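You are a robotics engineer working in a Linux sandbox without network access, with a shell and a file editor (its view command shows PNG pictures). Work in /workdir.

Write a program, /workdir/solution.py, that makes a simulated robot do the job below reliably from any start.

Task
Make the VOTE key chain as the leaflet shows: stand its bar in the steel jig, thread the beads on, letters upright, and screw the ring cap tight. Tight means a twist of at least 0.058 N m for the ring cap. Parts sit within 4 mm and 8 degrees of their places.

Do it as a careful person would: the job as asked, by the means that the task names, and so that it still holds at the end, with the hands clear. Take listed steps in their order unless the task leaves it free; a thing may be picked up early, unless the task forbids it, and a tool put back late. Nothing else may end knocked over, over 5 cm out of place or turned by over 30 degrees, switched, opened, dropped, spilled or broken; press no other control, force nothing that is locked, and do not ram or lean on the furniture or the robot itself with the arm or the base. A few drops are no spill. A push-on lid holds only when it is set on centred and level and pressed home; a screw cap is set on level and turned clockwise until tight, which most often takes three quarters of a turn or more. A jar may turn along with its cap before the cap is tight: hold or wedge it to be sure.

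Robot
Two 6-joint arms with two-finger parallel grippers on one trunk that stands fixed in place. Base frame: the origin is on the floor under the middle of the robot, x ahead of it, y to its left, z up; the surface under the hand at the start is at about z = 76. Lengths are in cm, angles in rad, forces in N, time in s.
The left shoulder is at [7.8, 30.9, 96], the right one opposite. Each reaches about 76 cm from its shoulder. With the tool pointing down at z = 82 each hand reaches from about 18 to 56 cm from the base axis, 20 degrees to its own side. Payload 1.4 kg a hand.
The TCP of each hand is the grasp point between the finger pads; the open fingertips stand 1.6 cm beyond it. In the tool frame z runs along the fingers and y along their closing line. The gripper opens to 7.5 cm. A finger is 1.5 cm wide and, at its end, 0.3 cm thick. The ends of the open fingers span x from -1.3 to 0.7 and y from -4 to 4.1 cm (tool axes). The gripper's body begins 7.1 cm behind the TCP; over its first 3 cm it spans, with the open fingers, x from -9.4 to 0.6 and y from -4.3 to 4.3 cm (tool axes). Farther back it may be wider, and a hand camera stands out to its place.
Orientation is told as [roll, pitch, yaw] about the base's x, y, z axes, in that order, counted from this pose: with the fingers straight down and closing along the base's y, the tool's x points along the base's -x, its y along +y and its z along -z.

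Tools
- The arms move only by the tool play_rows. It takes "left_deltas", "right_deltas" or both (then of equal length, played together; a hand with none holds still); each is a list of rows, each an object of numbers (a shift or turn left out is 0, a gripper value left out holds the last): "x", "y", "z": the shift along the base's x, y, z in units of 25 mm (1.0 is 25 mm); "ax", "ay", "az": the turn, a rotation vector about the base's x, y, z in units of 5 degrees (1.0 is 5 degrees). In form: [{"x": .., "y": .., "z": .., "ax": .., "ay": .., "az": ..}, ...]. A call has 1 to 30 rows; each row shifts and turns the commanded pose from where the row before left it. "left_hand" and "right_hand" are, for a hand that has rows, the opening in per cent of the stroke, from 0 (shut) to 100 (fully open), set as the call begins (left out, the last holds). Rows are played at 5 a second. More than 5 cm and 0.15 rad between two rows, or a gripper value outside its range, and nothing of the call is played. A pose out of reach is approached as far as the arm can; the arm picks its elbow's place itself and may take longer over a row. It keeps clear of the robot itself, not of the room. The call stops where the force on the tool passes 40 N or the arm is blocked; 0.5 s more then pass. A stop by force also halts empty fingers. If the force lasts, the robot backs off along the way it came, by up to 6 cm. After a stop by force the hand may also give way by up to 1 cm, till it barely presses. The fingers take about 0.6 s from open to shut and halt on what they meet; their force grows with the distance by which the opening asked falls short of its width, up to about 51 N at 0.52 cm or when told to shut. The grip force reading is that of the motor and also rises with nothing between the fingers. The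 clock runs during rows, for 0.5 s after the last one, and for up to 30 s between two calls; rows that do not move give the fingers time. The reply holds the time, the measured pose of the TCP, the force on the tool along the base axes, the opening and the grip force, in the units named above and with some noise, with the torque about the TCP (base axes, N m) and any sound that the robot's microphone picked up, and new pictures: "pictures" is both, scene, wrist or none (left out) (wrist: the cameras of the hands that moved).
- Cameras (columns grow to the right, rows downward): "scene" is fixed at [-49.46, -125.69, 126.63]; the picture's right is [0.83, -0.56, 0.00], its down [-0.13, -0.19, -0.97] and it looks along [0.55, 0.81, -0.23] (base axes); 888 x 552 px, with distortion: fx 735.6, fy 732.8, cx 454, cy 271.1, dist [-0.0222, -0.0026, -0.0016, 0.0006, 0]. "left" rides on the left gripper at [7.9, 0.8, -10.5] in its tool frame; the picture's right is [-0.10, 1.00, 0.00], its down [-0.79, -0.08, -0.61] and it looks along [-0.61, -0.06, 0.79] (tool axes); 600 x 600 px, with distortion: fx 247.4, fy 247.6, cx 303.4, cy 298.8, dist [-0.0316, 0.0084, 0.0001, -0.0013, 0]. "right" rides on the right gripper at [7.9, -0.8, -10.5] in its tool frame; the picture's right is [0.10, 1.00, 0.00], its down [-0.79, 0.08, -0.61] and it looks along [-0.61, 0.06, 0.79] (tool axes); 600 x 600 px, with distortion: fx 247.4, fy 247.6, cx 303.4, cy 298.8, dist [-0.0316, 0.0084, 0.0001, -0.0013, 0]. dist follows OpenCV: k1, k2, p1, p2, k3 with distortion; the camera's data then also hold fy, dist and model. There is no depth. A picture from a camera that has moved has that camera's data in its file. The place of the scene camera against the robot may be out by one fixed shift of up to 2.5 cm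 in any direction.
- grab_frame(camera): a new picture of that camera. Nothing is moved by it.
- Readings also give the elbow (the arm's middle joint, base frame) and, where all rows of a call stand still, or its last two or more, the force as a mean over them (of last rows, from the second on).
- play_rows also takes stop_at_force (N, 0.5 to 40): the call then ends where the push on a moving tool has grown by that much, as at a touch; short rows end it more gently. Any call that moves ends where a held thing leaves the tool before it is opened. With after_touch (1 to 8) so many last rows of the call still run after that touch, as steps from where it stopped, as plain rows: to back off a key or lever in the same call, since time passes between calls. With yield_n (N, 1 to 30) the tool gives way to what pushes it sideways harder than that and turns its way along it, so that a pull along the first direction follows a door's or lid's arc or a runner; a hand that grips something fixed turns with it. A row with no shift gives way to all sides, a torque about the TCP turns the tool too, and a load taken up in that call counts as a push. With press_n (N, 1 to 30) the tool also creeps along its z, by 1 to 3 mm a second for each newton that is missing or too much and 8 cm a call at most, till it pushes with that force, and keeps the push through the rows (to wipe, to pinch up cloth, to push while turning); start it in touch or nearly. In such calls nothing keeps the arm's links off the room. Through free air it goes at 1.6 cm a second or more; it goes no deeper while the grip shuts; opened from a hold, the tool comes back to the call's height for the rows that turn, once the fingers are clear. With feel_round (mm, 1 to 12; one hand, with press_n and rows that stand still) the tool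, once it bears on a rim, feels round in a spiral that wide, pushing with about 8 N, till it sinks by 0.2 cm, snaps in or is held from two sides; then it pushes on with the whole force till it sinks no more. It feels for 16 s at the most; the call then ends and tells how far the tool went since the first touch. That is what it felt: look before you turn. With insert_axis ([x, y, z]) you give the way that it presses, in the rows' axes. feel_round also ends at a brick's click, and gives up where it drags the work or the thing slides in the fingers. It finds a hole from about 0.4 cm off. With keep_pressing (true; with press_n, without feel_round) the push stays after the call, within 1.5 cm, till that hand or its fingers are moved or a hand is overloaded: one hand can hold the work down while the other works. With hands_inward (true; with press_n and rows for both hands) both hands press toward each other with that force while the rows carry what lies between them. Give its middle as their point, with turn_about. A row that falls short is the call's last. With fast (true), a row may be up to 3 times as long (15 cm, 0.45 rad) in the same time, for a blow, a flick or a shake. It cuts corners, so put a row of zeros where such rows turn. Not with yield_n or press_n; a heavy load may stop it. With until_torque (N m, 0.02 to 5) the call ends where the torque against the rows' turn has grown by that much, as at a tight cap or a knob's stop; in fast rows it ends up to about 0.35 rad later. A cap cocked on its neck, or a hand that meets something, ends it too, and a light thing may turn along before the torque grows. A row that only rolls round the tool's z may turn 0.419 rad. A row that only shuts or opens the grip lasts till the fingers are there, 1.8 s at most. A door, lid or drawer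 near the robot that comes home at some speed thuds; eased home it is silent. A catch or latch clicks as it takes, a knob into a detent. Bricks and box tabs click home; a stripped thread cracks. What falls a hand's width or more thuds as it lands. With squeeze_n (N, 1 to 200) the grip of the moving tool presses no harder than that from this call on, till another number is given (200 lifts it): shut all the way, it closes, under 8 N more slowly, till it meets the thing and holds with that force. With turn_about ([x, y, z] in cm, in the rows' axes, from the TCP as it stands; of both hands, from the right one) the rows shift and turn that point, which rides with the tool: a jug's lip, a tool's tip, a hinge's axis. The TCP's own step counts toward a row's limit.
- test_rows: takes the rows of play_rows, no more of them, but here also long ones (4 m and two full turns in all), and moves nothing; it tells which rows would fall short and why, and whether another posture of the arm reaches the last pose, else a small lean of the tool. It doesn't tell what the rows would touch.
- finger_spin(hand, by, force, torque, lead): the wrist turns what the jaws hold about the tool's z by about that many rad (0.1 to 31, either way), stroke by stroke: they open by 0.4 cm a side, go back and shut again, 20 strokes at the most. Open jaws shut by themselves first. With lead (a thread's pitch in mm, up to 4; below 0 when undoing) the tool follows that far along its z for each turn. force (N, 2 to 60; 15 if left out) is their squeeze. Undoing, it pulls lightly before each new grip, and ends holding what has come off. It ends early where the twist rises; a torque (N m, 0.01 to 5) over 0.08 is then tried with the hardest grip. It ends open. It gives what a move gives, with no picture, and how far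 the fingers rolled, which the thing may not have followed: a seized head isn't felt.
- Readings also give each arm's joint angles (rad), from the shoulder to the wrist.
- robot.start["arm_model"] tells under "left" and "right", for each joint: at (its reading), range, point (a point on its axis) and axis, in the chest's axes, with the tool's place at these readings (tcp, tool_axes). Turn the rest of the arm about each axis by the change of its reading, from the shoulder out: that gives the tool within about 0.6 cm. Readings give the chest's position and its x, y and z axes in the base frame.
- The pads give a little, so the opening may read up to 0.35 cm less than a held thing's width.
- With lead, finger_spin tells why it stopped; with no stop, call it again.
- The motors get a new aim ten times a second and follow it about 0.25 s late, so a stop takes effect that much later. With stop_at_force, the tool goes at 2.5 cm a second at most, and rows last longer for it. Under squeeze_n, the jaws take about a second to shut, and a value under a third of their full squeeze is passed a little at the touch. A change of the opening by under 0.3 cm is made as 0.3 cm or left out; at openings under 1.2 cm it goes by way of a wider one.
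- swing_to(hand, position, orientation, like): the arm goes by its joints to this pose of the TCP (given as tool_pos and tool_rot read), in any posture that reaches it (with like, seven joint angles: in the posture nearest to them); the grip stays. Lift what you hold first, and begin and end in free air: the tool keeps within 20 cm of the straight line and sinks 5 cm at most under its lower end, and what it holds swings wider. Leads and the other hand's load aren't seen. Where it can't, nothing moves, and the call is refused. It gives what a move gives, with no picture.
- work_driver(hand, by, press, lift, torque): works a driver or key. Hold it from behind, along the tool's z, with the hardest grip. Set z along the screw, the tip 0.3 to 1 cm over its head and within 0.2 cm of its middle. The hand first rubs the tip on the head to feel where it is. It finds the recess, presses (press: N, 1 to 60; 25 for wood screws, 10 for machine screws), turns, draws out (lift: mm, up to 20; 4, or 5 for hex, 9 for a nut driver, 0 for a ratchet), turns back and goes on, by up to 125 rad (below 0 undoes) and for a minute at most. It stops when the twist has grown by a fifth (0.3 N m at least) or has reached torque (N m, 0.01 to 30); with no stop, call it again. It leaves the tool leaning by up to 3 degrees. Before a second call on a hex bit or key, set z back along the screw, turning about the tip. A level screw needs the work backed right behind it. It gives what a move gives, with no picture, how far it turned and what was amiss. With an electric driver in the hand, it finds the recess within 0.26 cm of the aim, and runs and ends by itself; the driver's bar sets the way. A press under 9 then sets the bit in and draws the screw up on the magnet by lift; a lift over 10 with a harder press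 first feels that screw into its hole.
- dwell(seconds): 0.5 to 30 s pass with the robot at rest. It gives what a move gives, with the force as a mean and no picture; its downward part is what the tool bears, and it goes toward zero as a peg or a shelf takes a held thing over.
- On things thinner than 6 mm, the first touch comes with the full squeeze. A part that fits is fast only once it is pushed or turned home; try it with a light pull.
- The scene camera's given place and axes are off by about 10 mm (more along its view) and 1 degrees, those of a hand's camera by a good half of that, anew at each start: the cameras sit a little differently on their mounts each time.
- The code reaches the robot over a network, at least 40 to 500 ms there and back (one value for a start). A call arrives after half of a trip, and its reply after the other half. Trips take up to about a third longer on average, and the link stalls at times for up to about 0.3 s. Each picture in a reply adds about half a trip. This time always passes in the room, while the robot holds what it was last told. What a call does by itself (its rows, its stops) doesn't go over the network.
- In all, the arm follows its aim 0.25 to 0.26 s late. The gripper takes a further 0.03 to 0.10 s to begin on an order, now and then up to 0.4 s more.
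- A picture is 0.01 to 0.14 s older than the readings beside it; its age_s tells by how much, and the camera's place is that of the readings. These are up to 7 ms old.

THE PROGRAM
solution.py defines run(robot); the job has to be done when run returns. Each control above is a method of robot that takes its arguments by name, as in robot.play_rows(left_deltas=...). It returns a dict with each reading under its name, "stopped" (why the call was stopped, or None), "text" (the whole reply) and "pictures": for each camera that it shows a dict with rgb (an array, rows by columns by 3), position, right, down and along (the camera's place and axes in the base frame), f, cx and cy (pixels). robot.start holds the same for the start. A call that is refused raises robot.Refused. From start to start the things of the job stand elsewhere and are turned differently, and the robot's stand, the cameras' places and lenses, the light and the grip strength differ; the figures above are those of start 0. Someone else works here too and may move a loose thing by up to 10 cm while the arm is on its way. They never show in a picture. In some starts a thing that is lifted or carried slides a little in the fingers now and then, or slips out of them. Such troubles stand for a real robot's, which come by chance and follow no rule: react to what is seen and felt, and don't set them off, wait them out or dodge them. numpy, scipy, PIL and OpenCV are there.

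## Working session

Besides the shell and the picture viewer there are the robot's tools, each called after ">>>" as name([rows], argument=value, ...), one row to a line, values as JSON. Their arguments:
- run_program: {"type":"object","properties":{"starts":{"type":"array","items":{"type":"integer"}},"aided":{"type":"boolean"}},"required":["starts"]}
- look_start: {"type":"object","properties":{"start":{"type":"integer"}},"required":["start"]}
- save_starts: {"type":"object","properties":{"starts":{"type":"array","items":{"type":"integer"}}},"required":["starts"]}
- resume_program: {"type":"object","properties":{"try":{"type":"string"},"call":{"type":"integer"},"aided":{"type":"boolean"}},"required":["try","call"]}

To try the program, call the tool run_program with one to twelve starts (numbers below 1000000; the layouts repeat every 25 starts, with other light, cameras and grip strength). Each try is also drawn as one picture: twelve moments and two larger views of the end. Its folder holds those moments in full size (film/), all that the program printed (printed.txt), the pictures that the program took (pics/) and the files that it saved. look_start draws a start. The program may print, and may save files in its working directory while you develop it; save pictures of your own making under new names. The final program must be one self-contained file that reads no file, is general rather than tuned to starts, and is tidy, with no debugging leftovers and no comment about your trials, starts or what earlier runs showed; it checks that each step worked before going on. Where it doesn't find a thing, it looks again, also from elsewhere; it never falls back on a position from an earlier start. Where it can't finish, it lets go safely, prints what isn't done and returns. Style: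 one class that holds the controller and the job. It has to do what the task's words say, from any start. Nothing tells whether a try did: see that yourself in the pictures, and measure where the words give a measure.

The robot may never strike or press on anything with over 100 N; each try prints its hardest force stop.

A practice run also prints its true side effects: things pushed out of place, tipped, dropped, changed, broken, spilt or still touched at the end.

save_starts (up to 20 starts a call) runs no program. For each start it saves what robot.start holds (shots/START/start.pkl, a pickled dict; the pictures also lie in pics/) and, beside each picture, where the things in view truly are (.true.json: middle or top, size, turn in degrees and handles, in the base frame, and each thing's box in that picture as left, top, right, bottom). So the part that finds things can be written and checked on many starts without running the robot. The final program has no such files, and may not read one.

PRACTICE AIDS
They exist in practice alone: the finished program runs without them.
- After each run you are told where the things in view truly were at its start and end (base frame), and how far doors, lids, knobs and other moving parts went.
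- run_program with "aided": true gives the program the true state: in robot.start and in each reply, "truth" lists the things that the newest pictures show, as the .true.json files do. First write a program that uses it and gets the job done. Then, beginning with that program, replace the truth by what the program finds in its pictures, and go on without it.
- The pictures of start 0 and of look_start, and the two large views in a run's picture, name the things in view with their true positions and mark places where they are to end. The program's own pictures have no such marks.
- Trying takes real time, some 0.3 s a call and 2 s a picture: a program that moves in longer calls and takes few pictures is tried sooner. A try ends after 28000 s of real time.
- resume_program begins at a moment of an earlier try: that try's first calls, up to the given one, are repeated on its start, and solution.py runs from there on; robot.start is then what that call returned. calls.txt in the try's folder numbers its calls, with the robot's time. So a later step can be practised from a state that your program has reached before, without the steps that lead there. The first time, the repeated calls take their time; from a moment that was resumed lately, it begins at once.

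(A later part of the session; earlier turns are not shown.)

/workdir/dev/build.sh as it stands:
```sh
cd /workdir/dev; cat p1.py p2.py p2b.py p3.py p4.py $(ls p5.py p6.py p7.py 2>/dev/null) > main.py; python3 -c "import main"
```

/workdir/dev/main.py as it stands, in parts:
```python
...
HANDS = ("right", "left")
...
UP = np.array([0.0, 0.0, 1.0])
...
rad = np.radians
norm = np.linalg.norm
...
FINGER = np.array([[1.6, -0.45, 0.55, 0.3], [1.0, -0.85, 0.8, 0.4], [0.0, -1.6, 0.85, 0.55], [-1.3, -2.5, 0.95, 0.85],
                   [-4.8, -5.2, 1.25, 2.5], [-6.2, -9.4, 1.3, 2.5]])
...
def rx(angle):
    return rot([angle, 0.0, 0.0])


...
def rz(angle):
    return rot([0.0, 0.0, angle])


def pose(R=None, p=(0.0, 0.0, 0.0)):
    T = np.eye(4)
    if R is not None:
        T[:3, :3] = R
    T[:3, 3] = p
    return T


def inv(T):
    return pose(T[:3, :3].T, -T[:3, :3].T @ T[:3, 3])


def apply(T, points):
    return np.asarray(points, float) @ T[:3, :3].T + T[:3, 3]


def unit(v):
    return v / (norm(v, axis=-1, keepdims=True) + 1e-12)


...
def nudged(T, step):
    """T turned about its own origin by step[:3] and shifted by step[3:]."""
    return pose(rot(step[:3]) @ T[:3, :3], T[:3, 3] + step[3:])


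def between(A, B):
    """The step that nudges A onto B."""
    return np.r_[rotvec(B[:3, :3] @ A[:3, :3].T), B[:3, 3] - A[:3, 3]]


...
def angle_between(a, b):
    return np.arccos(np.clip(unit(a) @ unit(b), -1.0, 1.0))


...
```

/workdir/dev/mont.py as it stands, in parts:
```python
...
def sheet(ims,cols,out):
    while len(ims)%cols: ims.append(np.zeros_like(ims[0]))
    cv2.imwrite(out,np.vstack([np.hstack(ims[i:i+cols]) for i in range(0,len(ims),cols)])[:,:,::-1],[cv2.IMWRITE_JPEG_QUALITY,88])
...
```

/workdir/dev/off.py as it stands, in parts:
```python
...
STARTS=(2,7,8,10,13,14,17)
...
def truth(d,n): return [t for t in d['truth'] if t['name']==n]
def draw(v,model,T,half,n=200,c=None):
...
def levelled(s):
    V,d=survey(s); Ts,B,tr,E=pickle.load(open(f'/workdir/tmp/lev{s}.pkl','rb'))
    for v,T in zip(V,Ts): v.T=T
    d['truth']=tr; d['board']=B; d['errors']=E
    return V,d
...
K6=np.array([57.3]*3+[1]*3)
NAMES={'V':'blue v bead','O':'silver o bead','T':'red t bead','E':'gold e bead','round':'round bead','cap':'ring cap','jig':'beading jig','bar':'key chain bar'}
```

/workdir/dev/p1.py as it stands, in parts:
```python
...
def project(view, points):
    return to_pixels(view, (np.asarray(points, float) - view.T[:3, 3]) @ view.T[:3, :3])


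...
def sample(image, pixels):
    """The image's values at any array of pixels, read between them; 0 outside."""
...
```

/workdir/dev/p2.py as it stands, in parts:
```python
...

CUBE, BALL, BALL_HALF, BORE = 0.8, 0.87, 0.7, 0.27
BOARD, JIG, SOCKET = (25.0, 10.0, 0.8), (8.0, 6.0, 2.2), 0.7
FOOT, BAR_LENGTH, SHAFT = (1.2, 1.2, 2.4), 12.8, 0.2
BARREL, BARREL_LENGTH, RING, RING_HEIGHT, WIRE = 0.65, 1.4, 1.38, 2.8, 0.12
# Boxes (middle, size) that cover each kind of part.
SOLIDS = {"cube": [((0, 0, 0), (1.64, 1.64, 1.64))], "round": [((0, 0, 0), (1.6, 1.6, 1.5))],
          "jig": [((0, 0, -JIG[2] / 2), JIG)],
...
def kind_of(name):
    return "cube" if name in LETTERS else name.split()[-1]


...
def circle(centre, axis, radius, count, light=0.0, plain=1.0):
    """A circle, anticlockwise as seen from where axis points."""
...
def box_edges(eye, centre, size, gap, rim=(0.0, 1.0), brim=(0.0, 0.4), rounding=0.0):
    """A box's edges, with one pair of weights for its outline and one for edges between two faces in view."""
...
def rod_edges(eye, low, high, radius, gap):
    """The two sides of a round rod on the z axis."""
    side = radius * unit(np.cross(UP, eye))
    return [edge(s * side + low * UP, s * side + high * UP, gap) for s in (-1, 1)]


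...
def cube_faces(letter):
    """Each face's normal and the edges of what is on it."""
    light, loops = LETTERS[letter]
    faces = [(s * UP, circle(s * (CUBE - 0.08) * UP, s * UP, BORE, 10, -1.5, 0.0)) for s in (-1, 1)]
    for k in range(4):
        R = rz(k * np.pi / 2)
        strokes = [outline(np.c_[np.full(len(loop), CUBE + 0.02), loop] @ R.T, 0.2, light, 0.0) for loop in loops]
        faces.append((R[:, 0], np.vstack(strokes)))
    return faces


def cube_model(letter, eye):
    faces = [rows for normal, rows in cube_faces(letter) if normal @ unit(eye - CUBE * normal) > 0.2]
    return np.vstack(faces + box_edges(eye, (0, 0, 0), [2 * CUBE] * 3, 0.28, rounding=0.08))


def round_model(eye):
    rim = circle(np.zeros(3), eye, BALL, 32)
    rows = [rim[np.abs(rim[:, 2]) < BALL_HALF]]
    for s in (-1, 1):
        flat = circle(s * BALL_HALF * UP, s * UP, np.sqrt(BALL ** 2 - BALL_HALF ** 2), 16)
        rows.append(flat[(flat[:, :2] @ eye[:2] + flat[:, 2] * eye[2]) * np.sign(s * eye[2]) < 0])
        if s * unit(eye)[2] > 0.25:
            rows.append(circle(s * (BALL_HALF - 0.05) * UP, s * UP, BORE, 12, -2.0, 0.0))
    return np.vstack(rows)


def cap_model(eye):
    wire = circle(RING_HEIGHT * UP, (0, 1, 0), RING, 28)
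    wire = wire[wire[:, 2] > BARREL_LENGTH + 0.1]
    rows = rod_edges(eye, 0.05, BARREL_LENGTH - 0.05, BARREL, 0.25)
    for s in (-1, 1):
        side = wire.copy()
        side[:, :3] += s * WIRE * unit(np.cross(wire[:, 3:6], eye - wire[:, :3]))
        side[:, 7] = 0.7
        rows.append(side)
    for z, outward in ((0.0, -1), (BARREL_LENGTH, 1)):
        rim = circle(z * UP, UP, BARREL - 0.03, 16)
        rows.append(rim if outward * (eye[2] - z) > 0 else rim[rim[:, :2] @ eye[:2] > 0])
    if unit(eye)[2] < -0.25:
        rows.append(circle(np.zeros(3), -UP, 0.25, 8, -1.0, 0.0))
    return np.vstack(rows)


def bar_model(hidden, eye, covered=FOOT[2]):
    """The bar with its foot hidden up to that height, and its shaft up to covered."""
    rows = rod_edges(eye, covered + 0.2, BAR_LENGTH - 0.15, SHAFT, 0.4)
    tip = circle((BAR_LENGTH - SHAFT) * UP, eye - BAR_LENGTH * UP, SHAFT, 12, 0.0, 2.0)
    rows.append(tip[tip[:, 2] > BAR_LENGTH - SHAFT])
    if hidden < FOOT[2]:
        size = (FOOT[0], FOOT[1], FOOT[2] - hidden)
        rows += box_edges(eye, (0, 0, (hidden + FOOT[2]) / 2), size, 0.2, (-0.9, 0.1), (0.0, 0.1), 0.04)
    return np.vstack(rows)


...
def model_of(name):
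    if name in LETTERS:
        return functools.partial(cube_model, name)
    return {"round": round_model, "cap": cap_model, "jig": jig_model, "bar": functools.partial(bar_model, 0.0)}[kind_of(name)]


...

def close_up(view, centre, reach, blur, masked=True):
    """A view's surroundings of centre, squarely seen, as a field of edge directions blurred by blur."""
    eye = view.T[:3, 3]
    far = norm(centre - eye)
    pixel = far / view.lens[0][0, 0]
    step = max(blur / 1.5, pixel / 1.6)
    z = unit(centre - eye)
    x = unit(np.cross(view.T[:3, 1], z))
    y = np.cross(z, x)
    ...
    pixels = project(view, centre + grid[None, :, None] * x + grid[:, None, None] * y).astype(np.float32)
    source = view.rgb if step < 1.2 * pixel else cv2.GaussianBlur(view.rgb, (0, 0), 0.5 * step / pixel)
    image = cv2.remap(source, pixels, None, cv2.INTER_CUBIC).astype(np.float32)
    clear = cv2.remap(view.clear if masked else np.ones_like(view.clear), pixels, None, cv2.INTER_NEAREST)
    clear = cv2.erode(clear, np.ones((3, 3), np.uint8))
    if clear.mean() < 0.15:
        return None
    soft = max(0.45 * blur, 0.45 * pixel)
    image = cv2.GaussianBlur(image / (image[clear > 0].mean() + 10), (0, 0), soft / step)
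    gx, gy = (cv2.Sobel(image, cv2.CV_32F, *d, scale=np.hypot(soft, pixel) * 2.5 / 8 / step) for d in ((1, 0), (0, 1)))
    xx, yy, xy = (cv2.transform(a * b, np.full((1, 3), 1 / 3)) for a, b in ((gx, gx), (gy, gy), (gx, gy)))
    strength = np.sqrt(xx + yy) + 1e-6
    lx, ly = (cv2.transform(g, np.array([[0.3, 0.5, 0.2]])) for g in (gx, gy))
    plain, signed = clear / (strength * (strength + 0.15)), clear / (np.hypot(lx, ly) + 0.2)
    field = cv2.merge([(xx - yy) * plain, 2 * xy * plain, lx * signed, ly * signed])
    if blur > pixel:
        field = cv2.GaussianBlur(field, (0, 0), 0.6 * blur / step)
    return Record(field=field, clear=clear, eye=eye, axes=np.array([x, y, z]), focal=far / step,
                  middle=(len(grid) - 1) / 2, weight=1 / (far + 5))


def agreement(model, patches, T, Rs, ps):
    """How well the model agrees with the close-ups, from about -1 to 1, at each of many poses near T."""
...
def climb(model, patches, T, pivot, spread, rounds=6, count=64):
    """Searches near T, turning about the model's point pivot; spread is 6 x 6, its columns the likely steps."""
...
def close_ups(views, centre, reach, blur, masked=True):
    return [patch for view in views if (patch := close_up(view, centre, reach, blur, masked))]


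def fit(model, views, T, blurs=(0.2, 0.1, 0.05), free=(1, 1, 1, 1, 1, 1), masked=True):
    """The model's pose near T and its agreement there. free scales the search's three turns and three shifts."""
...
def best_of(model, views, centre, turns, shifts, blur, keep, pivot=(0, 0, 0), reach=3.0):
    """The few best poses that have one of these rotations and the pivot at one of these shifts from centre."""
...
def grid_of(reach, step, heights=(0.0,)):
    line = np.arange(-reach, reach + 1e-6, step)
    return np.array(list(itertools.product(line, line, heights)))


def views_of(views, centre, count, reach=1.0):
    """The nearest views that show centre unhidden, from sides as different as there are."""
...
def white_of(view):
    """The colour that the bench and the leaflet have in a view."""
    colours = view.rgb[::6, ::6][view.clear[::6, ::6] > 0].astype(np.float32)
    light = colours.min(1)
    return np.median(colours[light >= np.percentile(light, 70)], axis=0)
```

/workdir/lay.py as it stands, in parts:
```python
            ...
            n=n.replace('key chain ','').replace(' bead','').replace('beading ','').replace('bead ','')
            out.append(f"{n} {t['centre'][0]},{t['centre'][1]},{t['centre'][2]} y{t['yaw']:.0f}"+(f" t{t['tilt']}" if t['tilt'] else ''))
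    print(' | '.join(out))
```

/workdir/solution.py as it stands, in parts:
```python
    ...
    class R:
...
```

View /workdir/tmp/a.jpg

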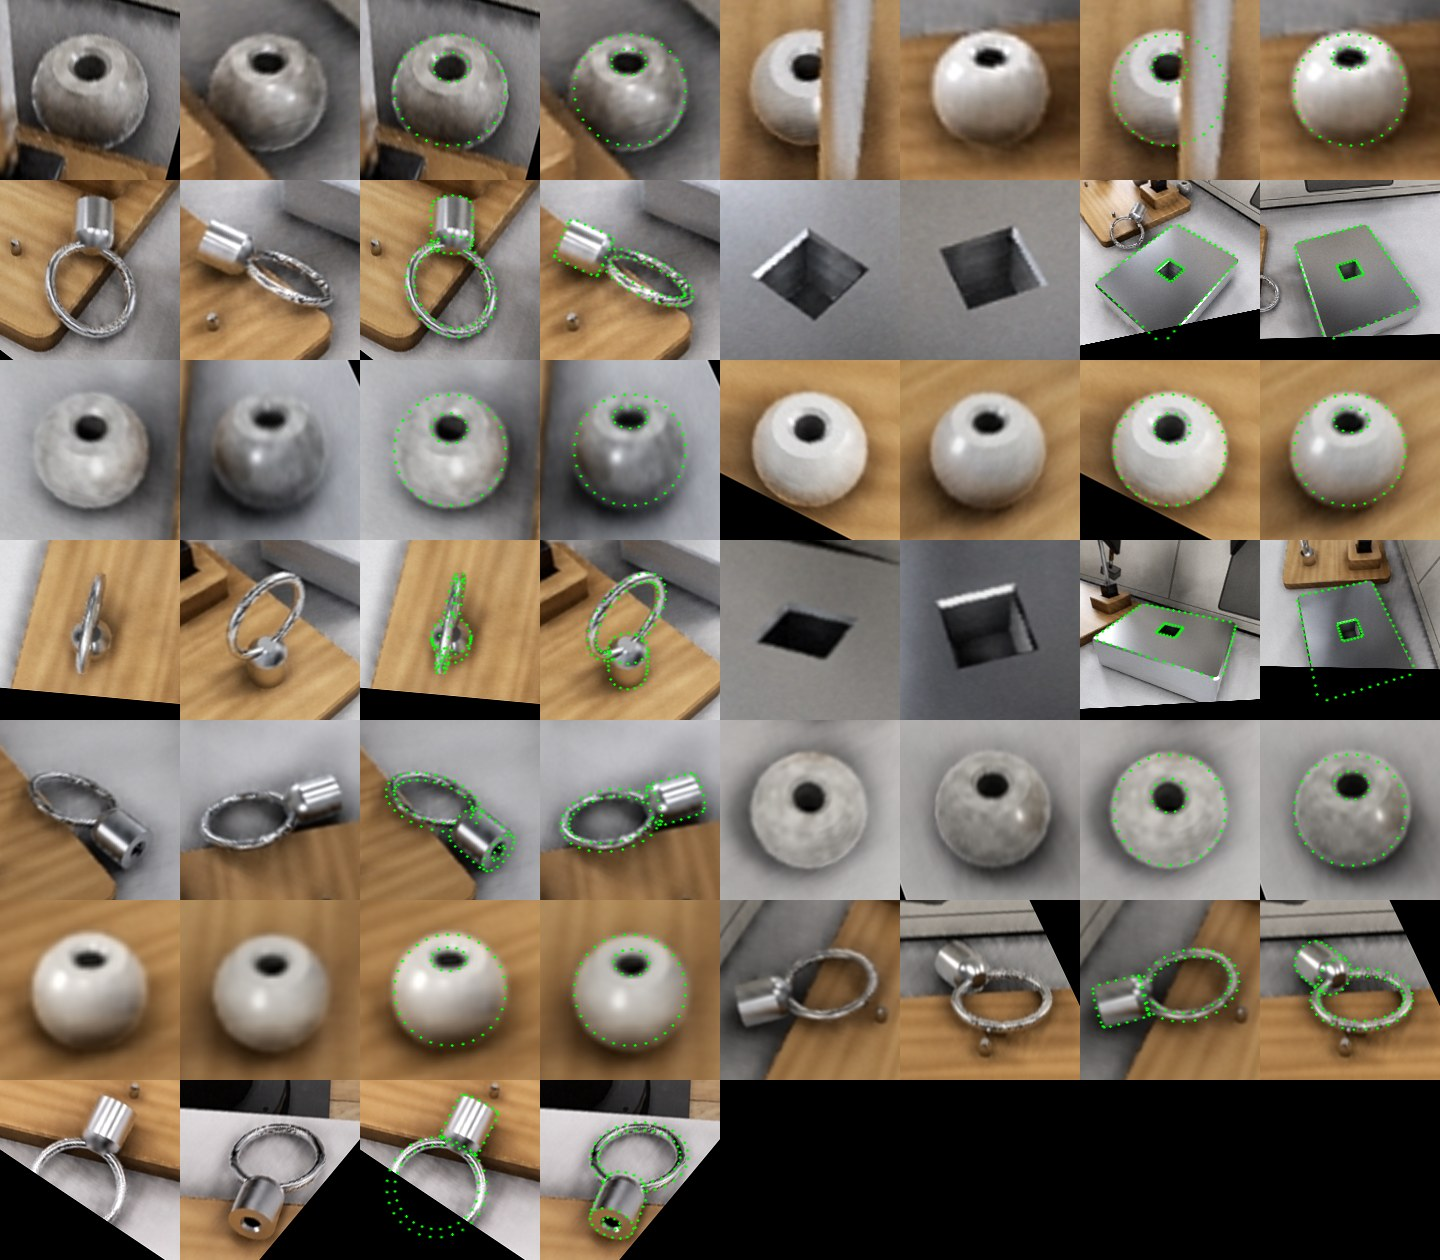

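```bash
cd /workdir; python3 - <<'E'
s=open('dev/p2.py').read()
a=s.index('def cap_model'); b=s.index("def bar_model")
s=s[:a]+'''def cap_model(eye):
    wire = circle(RING_HEIGHT * UP, (0, 1, 0), RING, 28)
    wire = wire[wire[:, 2] > RING_HEIGHT - RING + 0.1]
    rows = rod_edges(eye, 0.05, BARREL_LENGTH, BARREL, 0.25)
    for s in (-1, 1):
        side = wire.copy()
        side[:, :3] += s * WIRE * unit(np.cross(wire[:, 3:6], eye - wire[:, :3]))
        side[:, 7] = 0.7
        rows.append(side)
    rim, dome = circle(np.zeros(3), UP, BARREL - 0.02, 16), circle(DOME * UP, eye - DOME * UP, BARREL, 16)
    rows += [rim if eye[2] < 0 else rim[rim[:, :2] @ eye[:2] > 0], dome[dome[:, 2] > DOME + 0.05]]
    if unit(eye)[2] < -0.25:
        rows.append(circle(0.05 * UP, -UP, 0.22, 8, -1.0, 0.0))
    return np.vstack(rows)


'''+s[b:]
s=s.replace("BARREL, BARREL_LENGTH, RING, RING_HEIGHT, WIRE = 0.65, 1.4, 1.38, 2.8, 0.12","BARREL, BARREL_LENGTH, DOME, RING, RING_HEIGHT, WIRE = 0.65, 1.15, 1.0, 1.36, 2.8, 0.13")
s=s.replace("circle(s * (BALL_HALF - 0.05) * UP, s * UP, BORE, 12","circle(s * (BALL_HALF - SINK) * UP, s * UP, BORE, 12").replace("circle(s * (CUBE - 0.08) * UP","circle(s * (CUBE - SINK) * UP")
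s=s.replace("CUBE, BALL, BALL_HALF, BORE = 0.8, 0.87, 0.7, 0.27","CUBE, BALL, BALL_HALF, BORE, SINK = 0.8, 0.89, 0.7, 0.27, 0.08")
open('dev/p2.py','w').write(s)
E
bash dev/build.sh
cat > tmp/t1.py <<'E'
import sys; sys.path.insert(0,'/workdir/dev')
from off import *
import main
C={'round':[],'cap':[],'jig':[],'cube':[],'bar':[]}
def add(k,m,W,T,r,c):
    T,_=fit(m,W,T); C[k].append((m,close_ups(W,c,r,.05),T,apply(inv(T),c)))
for s in STARTS:
    V,d=levelled(s)
    for t in truth(d,'round bead')[:1]:
        if t['tilt']==0: add('round',round_model,views_of(V,t['centre'],5),pose(p=t['centre']),1.6,t['centre'])
    for n in 'OE':
        t=truth(d,NAMES[n])[0]
        if t['tilt']==0: add('cube',model_of(n),views_of(V,t['centre'],5),pose(rz(rad(t['yaw'])),t['centre']),1.8,t['centre'])
    t=truth(d,'ring cap')[0]; W=views_of(V,t['centre'],6)
    Rs=[rz(a)@rx(rad(t['tilt']))@rz(b) for a in rad(np.arange(0,360,15)) for b in rad([-30,0,30] if t['tilt'] else [0])]
    T,sc=max((fit(cap_model,W,c) for c in best_of(cap_model,W,t['centre'],Rs,grid_of(.6,.2,(-.3,0,.3)),.2,4,np.array([0,0,2.15]),4)),key=lambda a:a[1])
    add('cap',cap_model,W,T,3,t['centre'])
    t=truth(d,'beading jig')[0]; c=t['centre']+[0,0,1.1]; add('jig',jig_model,views_of(V,c,5),pose(rz(rad(t['yaw'])),c),6,c)
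def score(k):
    main.cube_faces.cache_clear()
    return np.mean([climb(m,P,T,pv,np.diag([.015]*3+[.02]*3),6)[1] for m,P,T,pv in C[k]])
for k,n,vals in [('round','BALL',(.85,.87,.89,.91)),('round','BORE',(.23,.26,.29,.32)),('round','SINK',(0,.05,.1,.15)),('cube','SINK',(0,.05,.1,.15)),('cube','BORE',(.23,.26,.29,.32)),('cube','CUBE',(.78,.8,.82,.84)),('cap','RING',(1.3,1.33,1.36,1.39)),('cap','WIRE',(.11,.13,.15,.17)),('cap','RING_HEIGHT',(2.7,2.75,2.8,2.85,2.9)),('cap','DOME',(.8,.9,1,1.1)),('cap','BARREL',(.6,.63,.66,.69)),('jig','SOCKET',(.62,.66,.7,.74))]:
    old=getattr(main,n); r=[]
    for v in vals: setattr(main,n,v); r.append(score(k))
    setattr(main,n,old); print(k,n,vals,np.round(np.array(r)*100,1))
E
python3 tmp/t1.py
```

```text
round BALL (0.85, 0.87, 0.89, 0.91) [54.8 57.6 59.5 60. ]
round BORE (0.23, 0.26, 0.29, 0.32) [58.8 59.5 59.1 57.2]
round SINK (0, 0.05, 0.1, 0.15) [58.7 59.5 59.4 58.5]
cube SINK (0, 0.05, 0.1, 0.15) [54.6 53.5 51.3 48.5]
cube BORE (0.23, 0.26, 0.29, 0.32) [52.7 52.5 51.6 50.2]
cube CUBE (0.78, 0.8, 0.82, 0.84) [47.1 52.3 55.8 56.5]
cap RING (1.3, 1.33, 1.36, 1.39) [47.9 49.  48.8 47.8]
cap WIRE (0.11, 0.13, 0.15, 0.17) [48.6 48.8 48.2 46.2]
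cap RING_HEIGHT (2.7, 2.75, 2.8, 2.85, 2.9) [47.5 48.6 48.8 48.7 47.9]
cap DOME (0.8, 0.9, 1, 1.1) [48.6 49.1 48.8 47. ]
cap BARREL (0.6, 0.63, 0.66, 0.69) [48.9 49.1 48.4 46.2]
jig SOCKET (0.62, 0.66, 0.7, 0.74) [53.9 54.6 53.6 50.9]
```

```bash
cd /workdir; python3 - <<'E'
s=open('dev/p2.py').read()
s=s.replace("0.8, 0.89, 0.7, 0.27, 0.08","0.825, 0.9, 0.7, 0.26, 0.05").replace("0.65, 1.15, 1.0, 1.36, 2.8, 0.13","0.64, 1.1, 0.92, 1.35, 2.8, 0.13").replace("(8.0, 6.0, 2.2), 0.7","(8.0, 6.0, 2.2), 0.66").replace("(1.64, 1.64, 1.64)","(1.66, 1.66, 1.66)")
open('dev/p2.py','w').write(s)
E
bash dev/build.sh
cat > tmp/t1.py <<'E'
import sys; sys.path.insert(0,'/workdir/dev')
from off import *
def ball_model(eye): return circle(np.zeros(3),eye,0.93,20)
def ring_model(eye): return circle(np.zeros(3),UP,RING,24)
RT=[np.eye(3)]+[rz(a)@rx(rad(22)) for a in rad(np.arange(0,360,60))]+[rz(a)@rx(rad(90)) for a in rad(np.arange(0,180,22.5))]
def sweep(model,turns,views,centres,heights,blur):
    found=[]; shifts=grid_of(2.6,0.2,heights)
    for c in centres:
        P=close_ups(views_of(views,c,5),c,5.5,blur)
        if len(P)<2: continue
        S=np.array([agreement(model,P,pose(R,c),np.broadcast_to(R,(len(shifts),3,3)),c+shifts) for R in turns]).max(0)
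        found.append(np.c_[c+shifts,S])
    F=np.vstack(found); out=[]
    while len(out)<25:
        k=F[:,3].argmax(); out.append(F[k]); F=F[norm(F[:,:2]-F[k,:2],axis=1)>1.4]
    return np.array(out)
for s in STARTS:
    V,d=levelled(s); b=d['board'][:3,3]
    cs=[np.array([b[0]+x,b[1]+y,76.8]) for x in np.arange(-9,15,5.4) for y in np.arange(-30,22,5.4)]
    t0=time.process_time(); F=sweep(ball_model,[np.eye(3)],V[:14],cs,(0,.8),.2); t1=time.process_time()
    def who(p):
        for t in d['truth']:
            if norm(t['centre'][:2]-p[:2])<(1.2 if 'cap' in t['name'] else .7): return t['name'].replace('key chain ','')[:4]
        return ''
    print(s,round(t1-t0,1),' '.join(f"{who(p)}{p[3]*100:.0f}" for p in F[:18]))
    F=sweep(ring_model,RT[:7],V[:14],cs,(-.3,.4),.25)
    print('   ring',round(time.process_time()-t1,1),' '.join(f"{who(p)}{p[3]*100:.0f}" for p in F[:12]))
E
python3 tmp/t1.py
```

```text
2 0.7 roun36 bar30 red 28 blue28 gold27 25 23 ring22 bead21 silv21 20 18 17 17 15 15 15 14
   ring 2.4 gold37 blue36 red 34 silv34 34 33 31 31 31 31 30 30
7 0.7 roun56 bar37 red 31 roun31 silv28 blue26 gold24 ring22 22 bead18 17 16 15 14 14 13 13 13
   ring 2.5 red 41 roun40 silv35 gold31 30 blue30 26 24 24 23 23 21
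8 0.6 bar41 blue38 red 33 roun31 ring31 silv30 roun28 25 gold23 bead20 18 17 16 15 14 14 13 13
   ring 2.3 silv44 red 41 gold38 ring35 blue35 34 roun33 roun32 25 24 24 24
10 0.6 roun55 roun48 red 35 blue34 bar32 gold28 23 silv21 20 ring20 bead20 18 18 16 16 16 16 15
   ring 2.4 red 41 blue39 roun38 gold35 roun34 33 ring31 silv29 28 28 28 28
13 0.7 roun47 gold39 bar38 blue35 roun30 silv28 ring27 red 26 bead23 20 19 19 18 16 16 15 15 14
   ring 2.4 gold51 blue40 ring34 roun33 roun33 silv33 red 33 33 30 28 27 27
14 0.7 bar35 blue31 gold30 roun30 red 30 silv26 roun25 ring25 bead21 21 20 19 18 18 18 15 14 14
   ring 2.4 blue45 gold40 silv38 34 red 33 ring33 roun30 28 27 26 26 25
17 0.7 bar30 gold28 silv28 blue26 26 roun25 roun23 red 23 23 bead22 ring21 19 18 17 17 16 16 16
   ring 2.3 silv40 blue40 39 gold39 37 red 35 32 31 31 30 30 30
```

```bash
cd /workdir; python3 - <<'E'
s=open('dev/p2.py').read()
s=s.replace('''def cube_model(letter, eye):
    faces = [rows for normal, rows in cube_faces(letter) if normal @ unit(eye - CUBE * normal) > 0.2]
    return np.vstack(faces + box_edges(eye, (0, 0, 0), [2 * CUBE] * 3, 0.28, rounding=0.08))
''','''def blank_model(eye):
    return np.vstack(box_edges(eye, (0, 0, 0), [2 * CUBE] * 3, 0.28, rounding=0.08))


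def cube_model(letter, eye):
    faces = [rows for normal, rows in cube_faces(letter) if normal @ unit(eye - CUBE * normal) > 0.2]
    return np.vstack(faces + [blank_model(eye)])


def lump_model(eye):
    return circle(np.zeros(3), eye, 0.93, 20)
''')
open('dev/p2.py','w').write(s)
E
cat >> dev/p2b.py <<'E'


def lumps(views, tiles):
    """Places on square tiles of the bench where something of a bead's size seems to be, the likeliest first."""
    shifts, found, places = grid_of(TILE / 2, 0.2, (0.0, BOARD[2])), [np.zeros((0, 4))], []
    for centre in tiles:
        patches = close_ups(views_of(views, centre, 6), centre, TILE, 0.2)
        if len(patches) > 1:
            turns = np.broadcast_to(np.eye(3), (len(shifts), 3, 3))
            found.append(np.c_[centre + shifts, agreement(lump_model, patches, pose(p=centre), turns, centre + shifts)])
    found = np.vstack(found)
    found = found[found[:, 3] > 0.13]
    while len(found):
        places.append(found[found[:, 3].argmax(), :3])
        found = found[norm(found[:, :2] - places[-1][:2], axis=1) > 1.3]
    return places


def colour_at(views, centre):
    """The white-balanced colour of a bead's body at centre."""
    spots = [centre + np.vstack([circle(np.zeros(3), view.T[:3, 3] - centre, radius, 16)[:, :3] for radius in (0.5, 0.7)])
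             for view in views]
    return np.median(np.vstack([sample(view.rgb, project(view, at)) / white_of(view) for view, at in zip(views, spots)]), 0)


def best_fit(model, views, options):
    return max((fit(model, views, T) for T in options), key=lambda found: found[1], default=(None, -1.0))


def search(name, views, centre):
    """The pose of a part that lies, stands or leans with its body near centre, and how well it fits."""
    model, kind, near = model_of(name), kind_of(name), grid_of(0.4, 0.2, (-0.4, 0.0, 0.4))
    leans = [np.eye(3)] + [rz(a) @ rx(rad(25)) @ rz(-a) for a in rad(np.arange(0, 360, 60))]
    if kind == "cube":
        turns = [lean @ rz(a) for lean in leans for a in rad(np.arange(0, 90, 15))]
        blanks = [fit(blank_model, views, T, (0.15,))[0] for T in best_of(blank_model, views, centre, turns, near, 0.2, 3)]
        sides = [np.eye(3), rx(np.pi)] + [rz(k * np.pi / 2) @ rx(np.pi / 2) for k in range(4)]
        options = [T for blank in blanks for T in best_of(model, views, blank[:3, 3], [blank[:3, :3] @ R for R in sides],
                                                          grid_of(0.1, 0.1, (-0.1, 0.0, 0.1)), 0.12, 2)]
    elif kind == "round":
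        centre = fit(lump_model, views, pose(p=centre), (0.25, 0.12), (0, 0, 0, 1, 1, 1))[0][:3, 3]
        turns = [np.eye(3)] + [rz(a) @ rx(rad(tilt)) for tilt, step in ((20, 60), (45, 30), (75, 18))
                               for a in rad(np.arange(0, 360, step))]
        options = best_of(model, views, centre, turns, grid_of(0.1, 0.1, (-0.1, 0.0, 0.1)), 0.15, 3)
    elif kind == "cap":
        turns = [rz(a) @ rx(rad(tilt)) @ rz(rad(roll)) for a in rad(np.arange(0, 360, 15))
                 for tilt, roll in ((0, 0), (80, 0), (98, 0), (113, 0), (95, -25), (95, 25))]
        options = best_of(model, views, centre, turns, near, 0.2, 5, 0.7 * UP, 5.0)
    return best_fit(model, views, options)
E
sed -i 's/^BENCH = .*/BENCH, TILE = ((28.0, -42.0), (68.0, 42.0)), 5.2/' dev/p1.py; bash dev/build.sh
cat > tmp/t1.py <<'E'
import sys; sys.path.insert(0,'/workdir/dev')
from off import *
for s in map(int,sys.argv[1:]):
    V,d=levelled(s); b=d['board'][:3,3]
    cs=[np.array([b[0]+x,b[1]+y,76.8]) for x in np.arange(-9,15,TILE) for y in np.arange(-30,22,TILE)]
    F=lumps(V,cs); print(s,len(F))
    def who(p):
        for t in d['truth']:
            if norm(t['centre'][:2]-p[:2])<(1.9 if 'cap' in t['name'] else .7): return t['name'].replace('key chain ','')[:4]+f"{t['tilt']}"
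        return ''
    for p in F[:13]:
        W=views_of(V,p,6); c=colour_at(W,p); w=who(p); o=f"  {w:8s} {(p-b).round(0)} {c}"
        t0=time.process_time()
        for n in ['O','round','cap']+[k for k in 'VTE' if w[:3]==NAMES[k][:3] or (k=='E' and c[0]>1.3*c[2] and w[:3]!='red')]:
            if n in ('O','round','cap') and w[:3] in('red','blu'): continue
            T,sc=search(n,W,p); o+=f" {n}:{sc*100:.0f}/{np.degrees(np.arccos(T[2,2])):.0f}"
        print(o,round(time.process_time()-t0,1))
E
python3 tmp/t1.py 2 7 > tmp/o1 & python3 tmp/t1.py 8 14 > tmp/o2; wait; cat tmp/o1 tmp/o2
```

```text
2 14
  roun0    [ 3. -6.  1.] [0.82 0.78 0.73] O:29/175 round:66/2 cap:24/111 2.9
  bar0     [  3. -10.   1.] [0.19 0.14 0.1 ] O:23/94 round:42/10 cap:24/98 E:21/123 4.1
  gold0    [ 0. -2.  0.] [0.35 0.21 0.05] O:42/179 round:32/74 cap:14/109 E:49/1 4.1
  blue0    [-6.  3.  1.] [0.25 0.38 0.74] V:49/1 1.2
  red 90   [-7.  8.  1.] [0.69 0.25 0.26] T:47/90 1.2
  silv0    [ 2. 10.  0.] [0.34 0.28 0.19] O:45/8 round:30/69 cap:23/99 E:37/178 3.9
  bead0    [ -2. -19.   1.] [0.57 0.58 0.57] O:16/82 round:24/40 cap:17/118 2.8
  roun0    [  6. -10.   0.] [0.62 0.56 0.5 ] O:23/18 round:58/1 cap:36/116 2.8
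  ring109  [ -3. -12.   1.] [0.55 0.5  0.46] O:14/73 round:23/60 cap:20/69 2.8
           [ 4. 12.  0.] [0.77 0.6  0.39] O:12/169 round:20/41 cap:20/90 E:16/154 4.1
           [ 6. -7.  0.] [0.69 0.68 0.68] O:10/67 round:14/20 cap:19/76 2.8
           [-1. -1.  1.] [0.59 0.44 0.22] O:42/1 round:32/72 cap:18/114 E:49/1 4.2
           [ -4. -10.   0.] [0.89 0.73 0.49] O:11/150 round:17/65 cap:24/107 E:11/48 4.1
7 15
  roun0    [-3. -3.  1.] [0.93 0.91 0.87] O:31/9 round:73/3 cap:21/81 2.9
  roun0    [-7.  3.  0.] [0.83 0.83 0.83] O:26/6 round:56/3 cap:19/23 2.8
  red 90   [ 8. 11.  0.] [0.34 0.1  0.11] T:56/90 1.3
  bar0     [  3. -10.   1.] [0.19 0.14 0.1 ] O:20/72 round:37/81 cap:22/74 E:21/96 4.2
  gold0    [-4.  6.  0.] [0.41 0.28 0.07] O:47/180 round:29/51 cap:13/107 E:54/1 4.2
  blue26   [ 2. 13.  1.] [0.25 0.35 0.66] V:60/23 1.2
  silv0    [2. 7. 0.] [0.33 0.27 0.18] O:61/178 round:27/57 cap:21/97 E:47/2 4.1
  ring0    [-3. -9.  0.] [0.63 0.51 0.34] O:15/80 round:33/46 cap:47/3 E:17/97 4.0
           [-4. 11.  0.] [0.85 0.66 0.42] O:16/142 round:30/84 cap:18/90 E:17/84 4.1
  bead0    [  1. -18.   1.] [0.37 0.38 0.39] O:18/91 round:25/37 cap:15/134 3.0
           [  2. -14.   0.] [0.44 0.4  0.39] O:13/93 round:18/47 cap:20/92 2.9
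           [ 4. 11.  0.] [0.87 0.69 0.46] O:11/95 round:23/38 cap:20/84 E:12/118 4.0
           [ -4. -11.   0.] [0.92 0.74 0.5 ] O:15/111 round:22/76 cap:18/32 E:13/67 4.1
8 14
  red 0    [ 4. 14.  0.] [0.48 0.12 0.12] T:54/3 1.2
  ring97   [1. 4. 0.] [0.52 0.38 0.24] O:24/86 round:40/44 cap:22/94 E:23/144 4.1
  roun102  [-8.  7.  0.] [0.76 0.74 0.74] O:21/174 round:35/48 cap:20/61 2.9
  blue28   [-6.  4.  1.] [0.27 0.32 0.59] V:62/27 1.2
  bar0     [  3. -10.   1.] [0.2  0.13 0.08] O:23/120 round:35/92 cap:28/35 E:19/90 4.0
  roun0    [-9. -3.  0.] [0.8  0.78 0.77] O:31/166 round:56/2 cap:27/89 2.7
  gold0    [ 0. -5.  0.] [0.31 0.19 0.04] O:46/1 round:31/53 cap:15/117 E:56/1 4.0
  silv90   [7. 9. 0.] [0.32 0.31 0.31] O:56/90 round:33/37 cap:20/92 2.8
  bead0    [ -1. -18.   1.] [0.47 0.47 0.47] O:19/80 round:26/54 cap:17/87 2.9
  ring97   [3. 6. 1.] [0.51 0.45 0.4 ] O:16/83 round:32/88 cap:56/97 2.9
           [-4. 12.  0.] [0.83 0.62 0.39] O:15/90 round:28/81 cap:19/71 E:14/158 4.1
           [ 4. -9.  0.] [0.49 0.34 0.19] O:20/108 round:20/55 cap:17/80 E:21/84 4.1
           [-7.  8.  1.] [0.85 0.84 0.84] O:9/38 round:14/40 cap:18/126 2.9
14 16
  bar0     [  3. -10.   1.] [0.19 0.13 0.08] O:22/19 round:35/87 cap:26/33 E:23/78 4.2
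  gold0    [ 7. -2.  0.] [0.37 0.27 0.1 ] O:50/2 round:37/81 cap:20/95 E:63/1 4.1
  blue0    [0. 1. 1.] [0.21 0.31 0.59] V:69/1 1.3
  roun0    [  7. -10.   0.] [0.56 0.54 0.52] O:29/4 round:64/2 cap:26/114 2.8
  silv0    [ 3. 10.  0.] [0.32 0.25 0.17] O:61/1 round:30/72 cap:24/100 E:47/1 4.1
  red 0    [-2. 13.  1.] [0.56 0.12 0.13] T:67/1 1.2
           [ 4. 12.  0.] [0.76 0.59 0.37] O:18/12 round:26/97 cap:22/83 E:19/71 4.1
  ring114  [-7. -2.  0.] [0.82 0.81 0.81] O:19/130 round:32/40 cap:18/3 2.9
  roun0    [ -5. -15.   0.] [0.87 0.85 0.84] O:26/5 round:50/1 cap:19/82 2.9
  bead0    [  1. -26.   1.] [0.47 0.47 0.47] O:16/84 round:28/44 cap:14/92 2.9
  ring114  [-5. -3.  1.] [0.67 0.54 0.44] O:17/65 round:32/77 cap:53/115 E:18/115 4.3
           [-7. -5.  0.] [1.03 1.03 1.03] O:9/136 round:11/107 cap:29/95 3.0
           [ 7. -1.  1.] [0.51 0.42 0.21] O:51/179 round:36/88 cap:33/104 E:63/1 4.1
```

```bash
cd /workdir; cat > tmp/t1.py <<'E'
import sys; sys.path.insert(0,'/workdir/dev')
from off import *
V,d=levelled(8); t=[t for t in truth(d,'round bead') if t['tilt']][0]; print(t)
W=views_of(V,t['centre'],6); T,sc=search('round',W,t['centre']); print(T[:3,3]-t['centre'],T[:3,2],sc)
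ims=[draw(v,None,T,1.5,200) for v in W]+[draw(v,round_model,T,1.5,200) for v in W]
for a in (0,):
    T0=pose(rz(rad(t['yaw']))@rx(rad(102)),t['centre']); T,sc=fit(round_model,W,T0,(.12,.06)); print(T[:3,3]-t['centre'],T[:3,2],sc)
    ims+=[draw(v,round_model,T,1.5,200) for v in W]
sheet(ims,6,'/workdir/tmp/a.jpg')
E
python3 tmp/t1.py
```

```text
{'name': 'round bead', 'centre': array([36.37, 18.3 , 76.8 ]), 'size': [1.8, 1.7, 1.4], 'yaw': np.float64(130.79341794678854), 'tilt': 102, 'foot_top_z': [75.6, 78.1]}
[ 0.37  0.12 -0.56] [0.71 0.13 0.7 ] 0.3468620207631552
[ 0.15  0.1  -0.37] [ 0.78  0.6  -0.16] 0.3006959080897421
```

View /workdir/tmp/a.jpg

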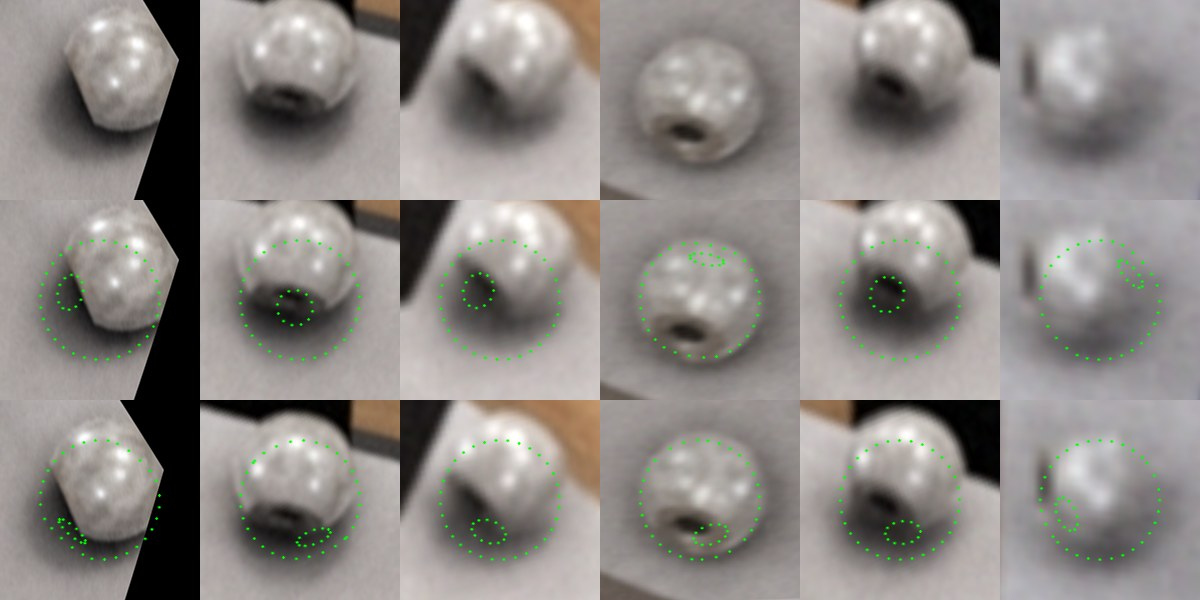

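```bash
cd /workdir; python3 - <<'E'
s=open('dev/p2.py').read()
s=s.replace('''    image = cv2.GaussianBlur(image / (image[clear > 0].mean() + 10), (0, 0), soft / step)
''','''    image /= image[clear > 0].mean() + 10
    image = cv2.GaussianBlur(image, (0, 0), soft / step) - HP[0] * cv2.GaussianBlur(image, (0, 0), HP[1] * np.hypot(soft, pixel) / step)
''').replace("(strength + 0.15)","(strength + HP[2])").replace("def close_up(view","HP = [1.0, 2.5, 0.15]\n\n\ndef close_up(view")
open('dev/p2.py','w').write(s)
E
bash dev/build.sh
cat > tmp/t1.py <<'E'
import sys; sys.path.insert(0,'/workdir/dev')
from off import *
import main
C=[]
for s in STARTS:
    V,d=levelled(s)
    for n in ['round','O','E','V','T','cap','jig']:
        for t in truth(d,NAMES[n]):
            c=t['centre']; W=views_of(V,c,6); R=rz(rad(t['yaw']))
            if n=='jig': T=pose(R,c+[0,0,1.1])
            elif t['tilt']==0 and n!='cap': T=pose(R,c)
            elif n=='round': T=pose(R@rx(rad(t['tilt'])),c+[0,0,.05])
            elif n=='cap':
                Rs=[R@rx(rad(t['tilt']))@rz(b) for b in rad([-30,-15,0,15,30])]
                T=best_fit(cap_model,W,best_of(cap_model,W,c,Rs,grid_of(.2,.2,(0,)),.2,2,np.array([0,0,2.15]),4))[0]
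            else: continue
            C.append((n,W,T))
rng=np.random.default_rng(1); N=[np.r_[rng.normal(0,.07,3),rng.normal(0,.12,3)] for _ in C]
for hp in eval(sys.argv[1]):
    main.HP[:]=hp; o=str(hp)
    for k in (6,2):
        E={}
        for (n,W,T0),nz in zip(C,N):
            T,sc=fit(model_of(n),W[:k],nudged(T0,nz*([.3]*3+[1]*3 if n=='jig' else 1))); b=between(T0,T)
            E.setdefault(kind_of(n),[]).append([np.degrees(angle_between(T[:3,2],T0[:3,2]) if n=='round' else norm(b[:3])),norm(b[3:])*10,sc*100])
        o+=f' |{k}: '+' '.join(f"{n} {np.sqrt(np.mean(np.array(e)**2,0)).round(1)}" for n,e in E.items())
    print(o)
E
python3 tmp/t1.py "[(0,2,.15),(1,2,.15),(1,2,.08)]" > tmp/o1 & python3 tmp/t1.py "[(1,3,.15),(1,3,.08),(1,1.5,.08)]" > tmp/o2; wait; cat tmp/o1 tmp/o2
```

```text
(0, 2, 0.15) |6: round [12.4  2.2 60.5] cube [ 2.7  0.9 58.4] cap [ 1.1  0.3 49.6] jig [ 0.9  1.8 54.6] |2: round [13.4  2.5 65.1] cube [ 4.   1.4 62.3] cap [ 4.1  1.8 54.2] jig [ 1.2  2.2 56.4]
(1, 2, 0.15) |6: round [ 7.5  1.  57.7] cube [ 2.4  0.9 50.4] cap [ 0.9  0.1 44.8] jig [ 1.5  2.  46.9] |2: round [ 9.1  1.3 62.8] cube [ 2.4  1.4 54.3] cap [ 3.1  1.3 48. ] jig [ 2.   2.8 47.3]
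(1, 2, 0.08) |6: round [ 6.6  1.5 62.4] cube [ 2.4  0.9 53.9] cap [ 0.9  0.2 51.1] jig [ 1.5  1.9 53.6] |2: round [ 3.1  1.5 68.1] cube [ 2.3  1.4 57.9] cap [ 3.3  1.3 54.8] jig [ 1.6  3.  53.7]
(1, 3, 0.15) |6: round [ 2.9  1.5 59.8] cube [ 2.7  0.9 53.6] cap [ 0.7  0.2 47.7] jig [ 1.   1.9 49.9] |2: round [ 6.9  1.8 65.3] cube [ 2.5  1.4 57.2] cap [ 3.6  1.4 50.8] jig [ 1.8  2.7 50.1]
(1, 3, 0.08) |6: round [ 7.8  1.5 65.1] cube [ 2.9  0.9 57. ] cap [ 0.7  0.2 53.7] jig [ 1.   1.9 56.6] |2: round [ 6.9  1.8 70.7] cube [ 2.4  1.5 60.9] cap [ 4.9  2.  57. ] jig [ 1.9  2.7 56.8]
(1, 1.5, 0.08) |6: round [ 7.6  1.  60.1] cube [ 2.3  0.9 50.9] cap [ 1.2  0.3 47.6] jig [ 1.5  1.8 50.7] |2: round [ 8.5  1.1 64.9] cube [ 2.3  1.5 54.9] cap [ 3.3  1.4 50.7] jig [ 1.5  3.  51.3]
```

```bash
cd /workdir; python3 - <<'E'
s=open('dev/p2.py').read()
s=s.replace("HP = [1.0, 2.5, 0.15]\n\n\n","").replace("(strength + HP[2])","(strength + 0.12)")
s=s.replace("""    image = cv2.GaussianBlur(image, (0, 0), soft / step) - HP[0] * cv2.GaussianBlur(image, (0, 0), HP[1] * np.hypot(soft, pixel) / step)
    gx, gy = (cv2.Sobel(image, cv2.CV_32F, *d, scale=np.hypot(soft, pixel) * 2.5 / 8 / step) for d in ((1, 0), (0, 1)))
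""","""    spread = np.hypot(soft, pixel) / step
    image = cv2.GaussianBlur(image, (0, 0), soft / step) - cv2.GaussianBlur(image, (0, 0), 2.3 * spread)
    gx, gy = (cv2.Sobel(image, cv2.CV_32F, *order, scale=0.31 * spread) for order in ((1, 0), (0, 1)))
""")
open('dev/p2.py','w').write(s)
E
bash dev/build.sh; cat dev/fing.py | head -40
cat > tmp/t1.py <<'E'
import sys; sys.path.insert(0,'/workdir/dev')
from off import *
ims=[]
for s in (2,7,10,17):
    V,d=levelled(s)
    for h in HANDS:
        W=[v for v in V if v.hand==h]; im=np.uint8(np.percentile([v.rgb for v in W],85,axis=0))
        eye=nudged(W[0].mount,d['errors'][h][6:]); v=Record(rgb=im,lens=W[0].lens,T=eye); w=np.mean([x.width for x in W])
        for sd in (-1,1):
            c=project(v,[-.5,sd*(w/2+.3),-.3]); x0,y0=int(c[0])-45,int(c[1])-45
            z=cv2.resize(np.uint8((im[y0:y0+90,x0:x0+90]/255)**.6*255),None,fx=4,fy=4,interpolation=cv2.INTER_CUBIC)
            for col,P in (((255,0,0),[(b,sd*w/2,q) for q,b,f,t in FINGER]),((0,255,0),[(f,sd*w/2,q) for q,b,f,t in FINGER]),((0,255,255),[(f,sd*(w/2+t),q) for q,b,f,t in FINGER])):
                cv2.polylines(z,[np.int32(((project(v,P)-[x0,y0]+.5)*4-.5)*16)],False,col,1,cv2.LINE_AA,4)
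            ims.append(z[::-1,::-1])
sheet(ims,4,'/workdir/tmp/a.jpg')
E
python3 tmp/t1.py
```

```text
import sys; sys.path.insert(0,'/workdir/dev')
from cal import *
V,E=pickle.load(open('runs/005_start4/cal.pkl','rb'))
ims=[]
for h in HANDS:
    vs=[v for v in V if v.hand==h]; v=vs[0]
    im=np.percentile(np.array([u.rgb for u in vs]),75,axis=0); im=(255*(im/255.)**0.5).astype(np.uint8)
    u=Record(lens=v.lens,T=nudged(v.mount,E[h][8:]))
    s=40
    xs=np.arange(-8,3,1/s); zs=np.arange(-8,3,1/s)
    for sg in (1,-1):
        P=np.stack([*np.broadcast_arrays(xs[None,:],sg*3.75,zs[:,None])],-1)
        o=cv2.remap(im,project(u,P).astype(np.float32),None,cv2.INTER_CUBIC)
        for k in range(0,11):
            o[k*s,::4]=(0,255,0) if k!=8 else (255,0,0); o[::4,k*s]=(0,255,0) if k!=8 else (255,0,0)
        ims.append(o)
    ys=np.arange(-2,9,1/s)
    for sg in (1,-1):
        P=np.stack([*np.broadcast_arrays(0.6,sg*ys[None,:],zs[:,None])],-1)
        o=cv2.remap(im,project(u,P).astype(np.float32),None,cv2.INTER_CUBIC)
        for k in range(0,11):
            o[k*s,::4]=(0,255,0) if k!=8 else (255,0,0); o[::4,k*s]=(0,255,0) if k!=2 else (255,0,0)
        ims.append(o)
sheet(ims,4,'tmp/a.jpg')
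```

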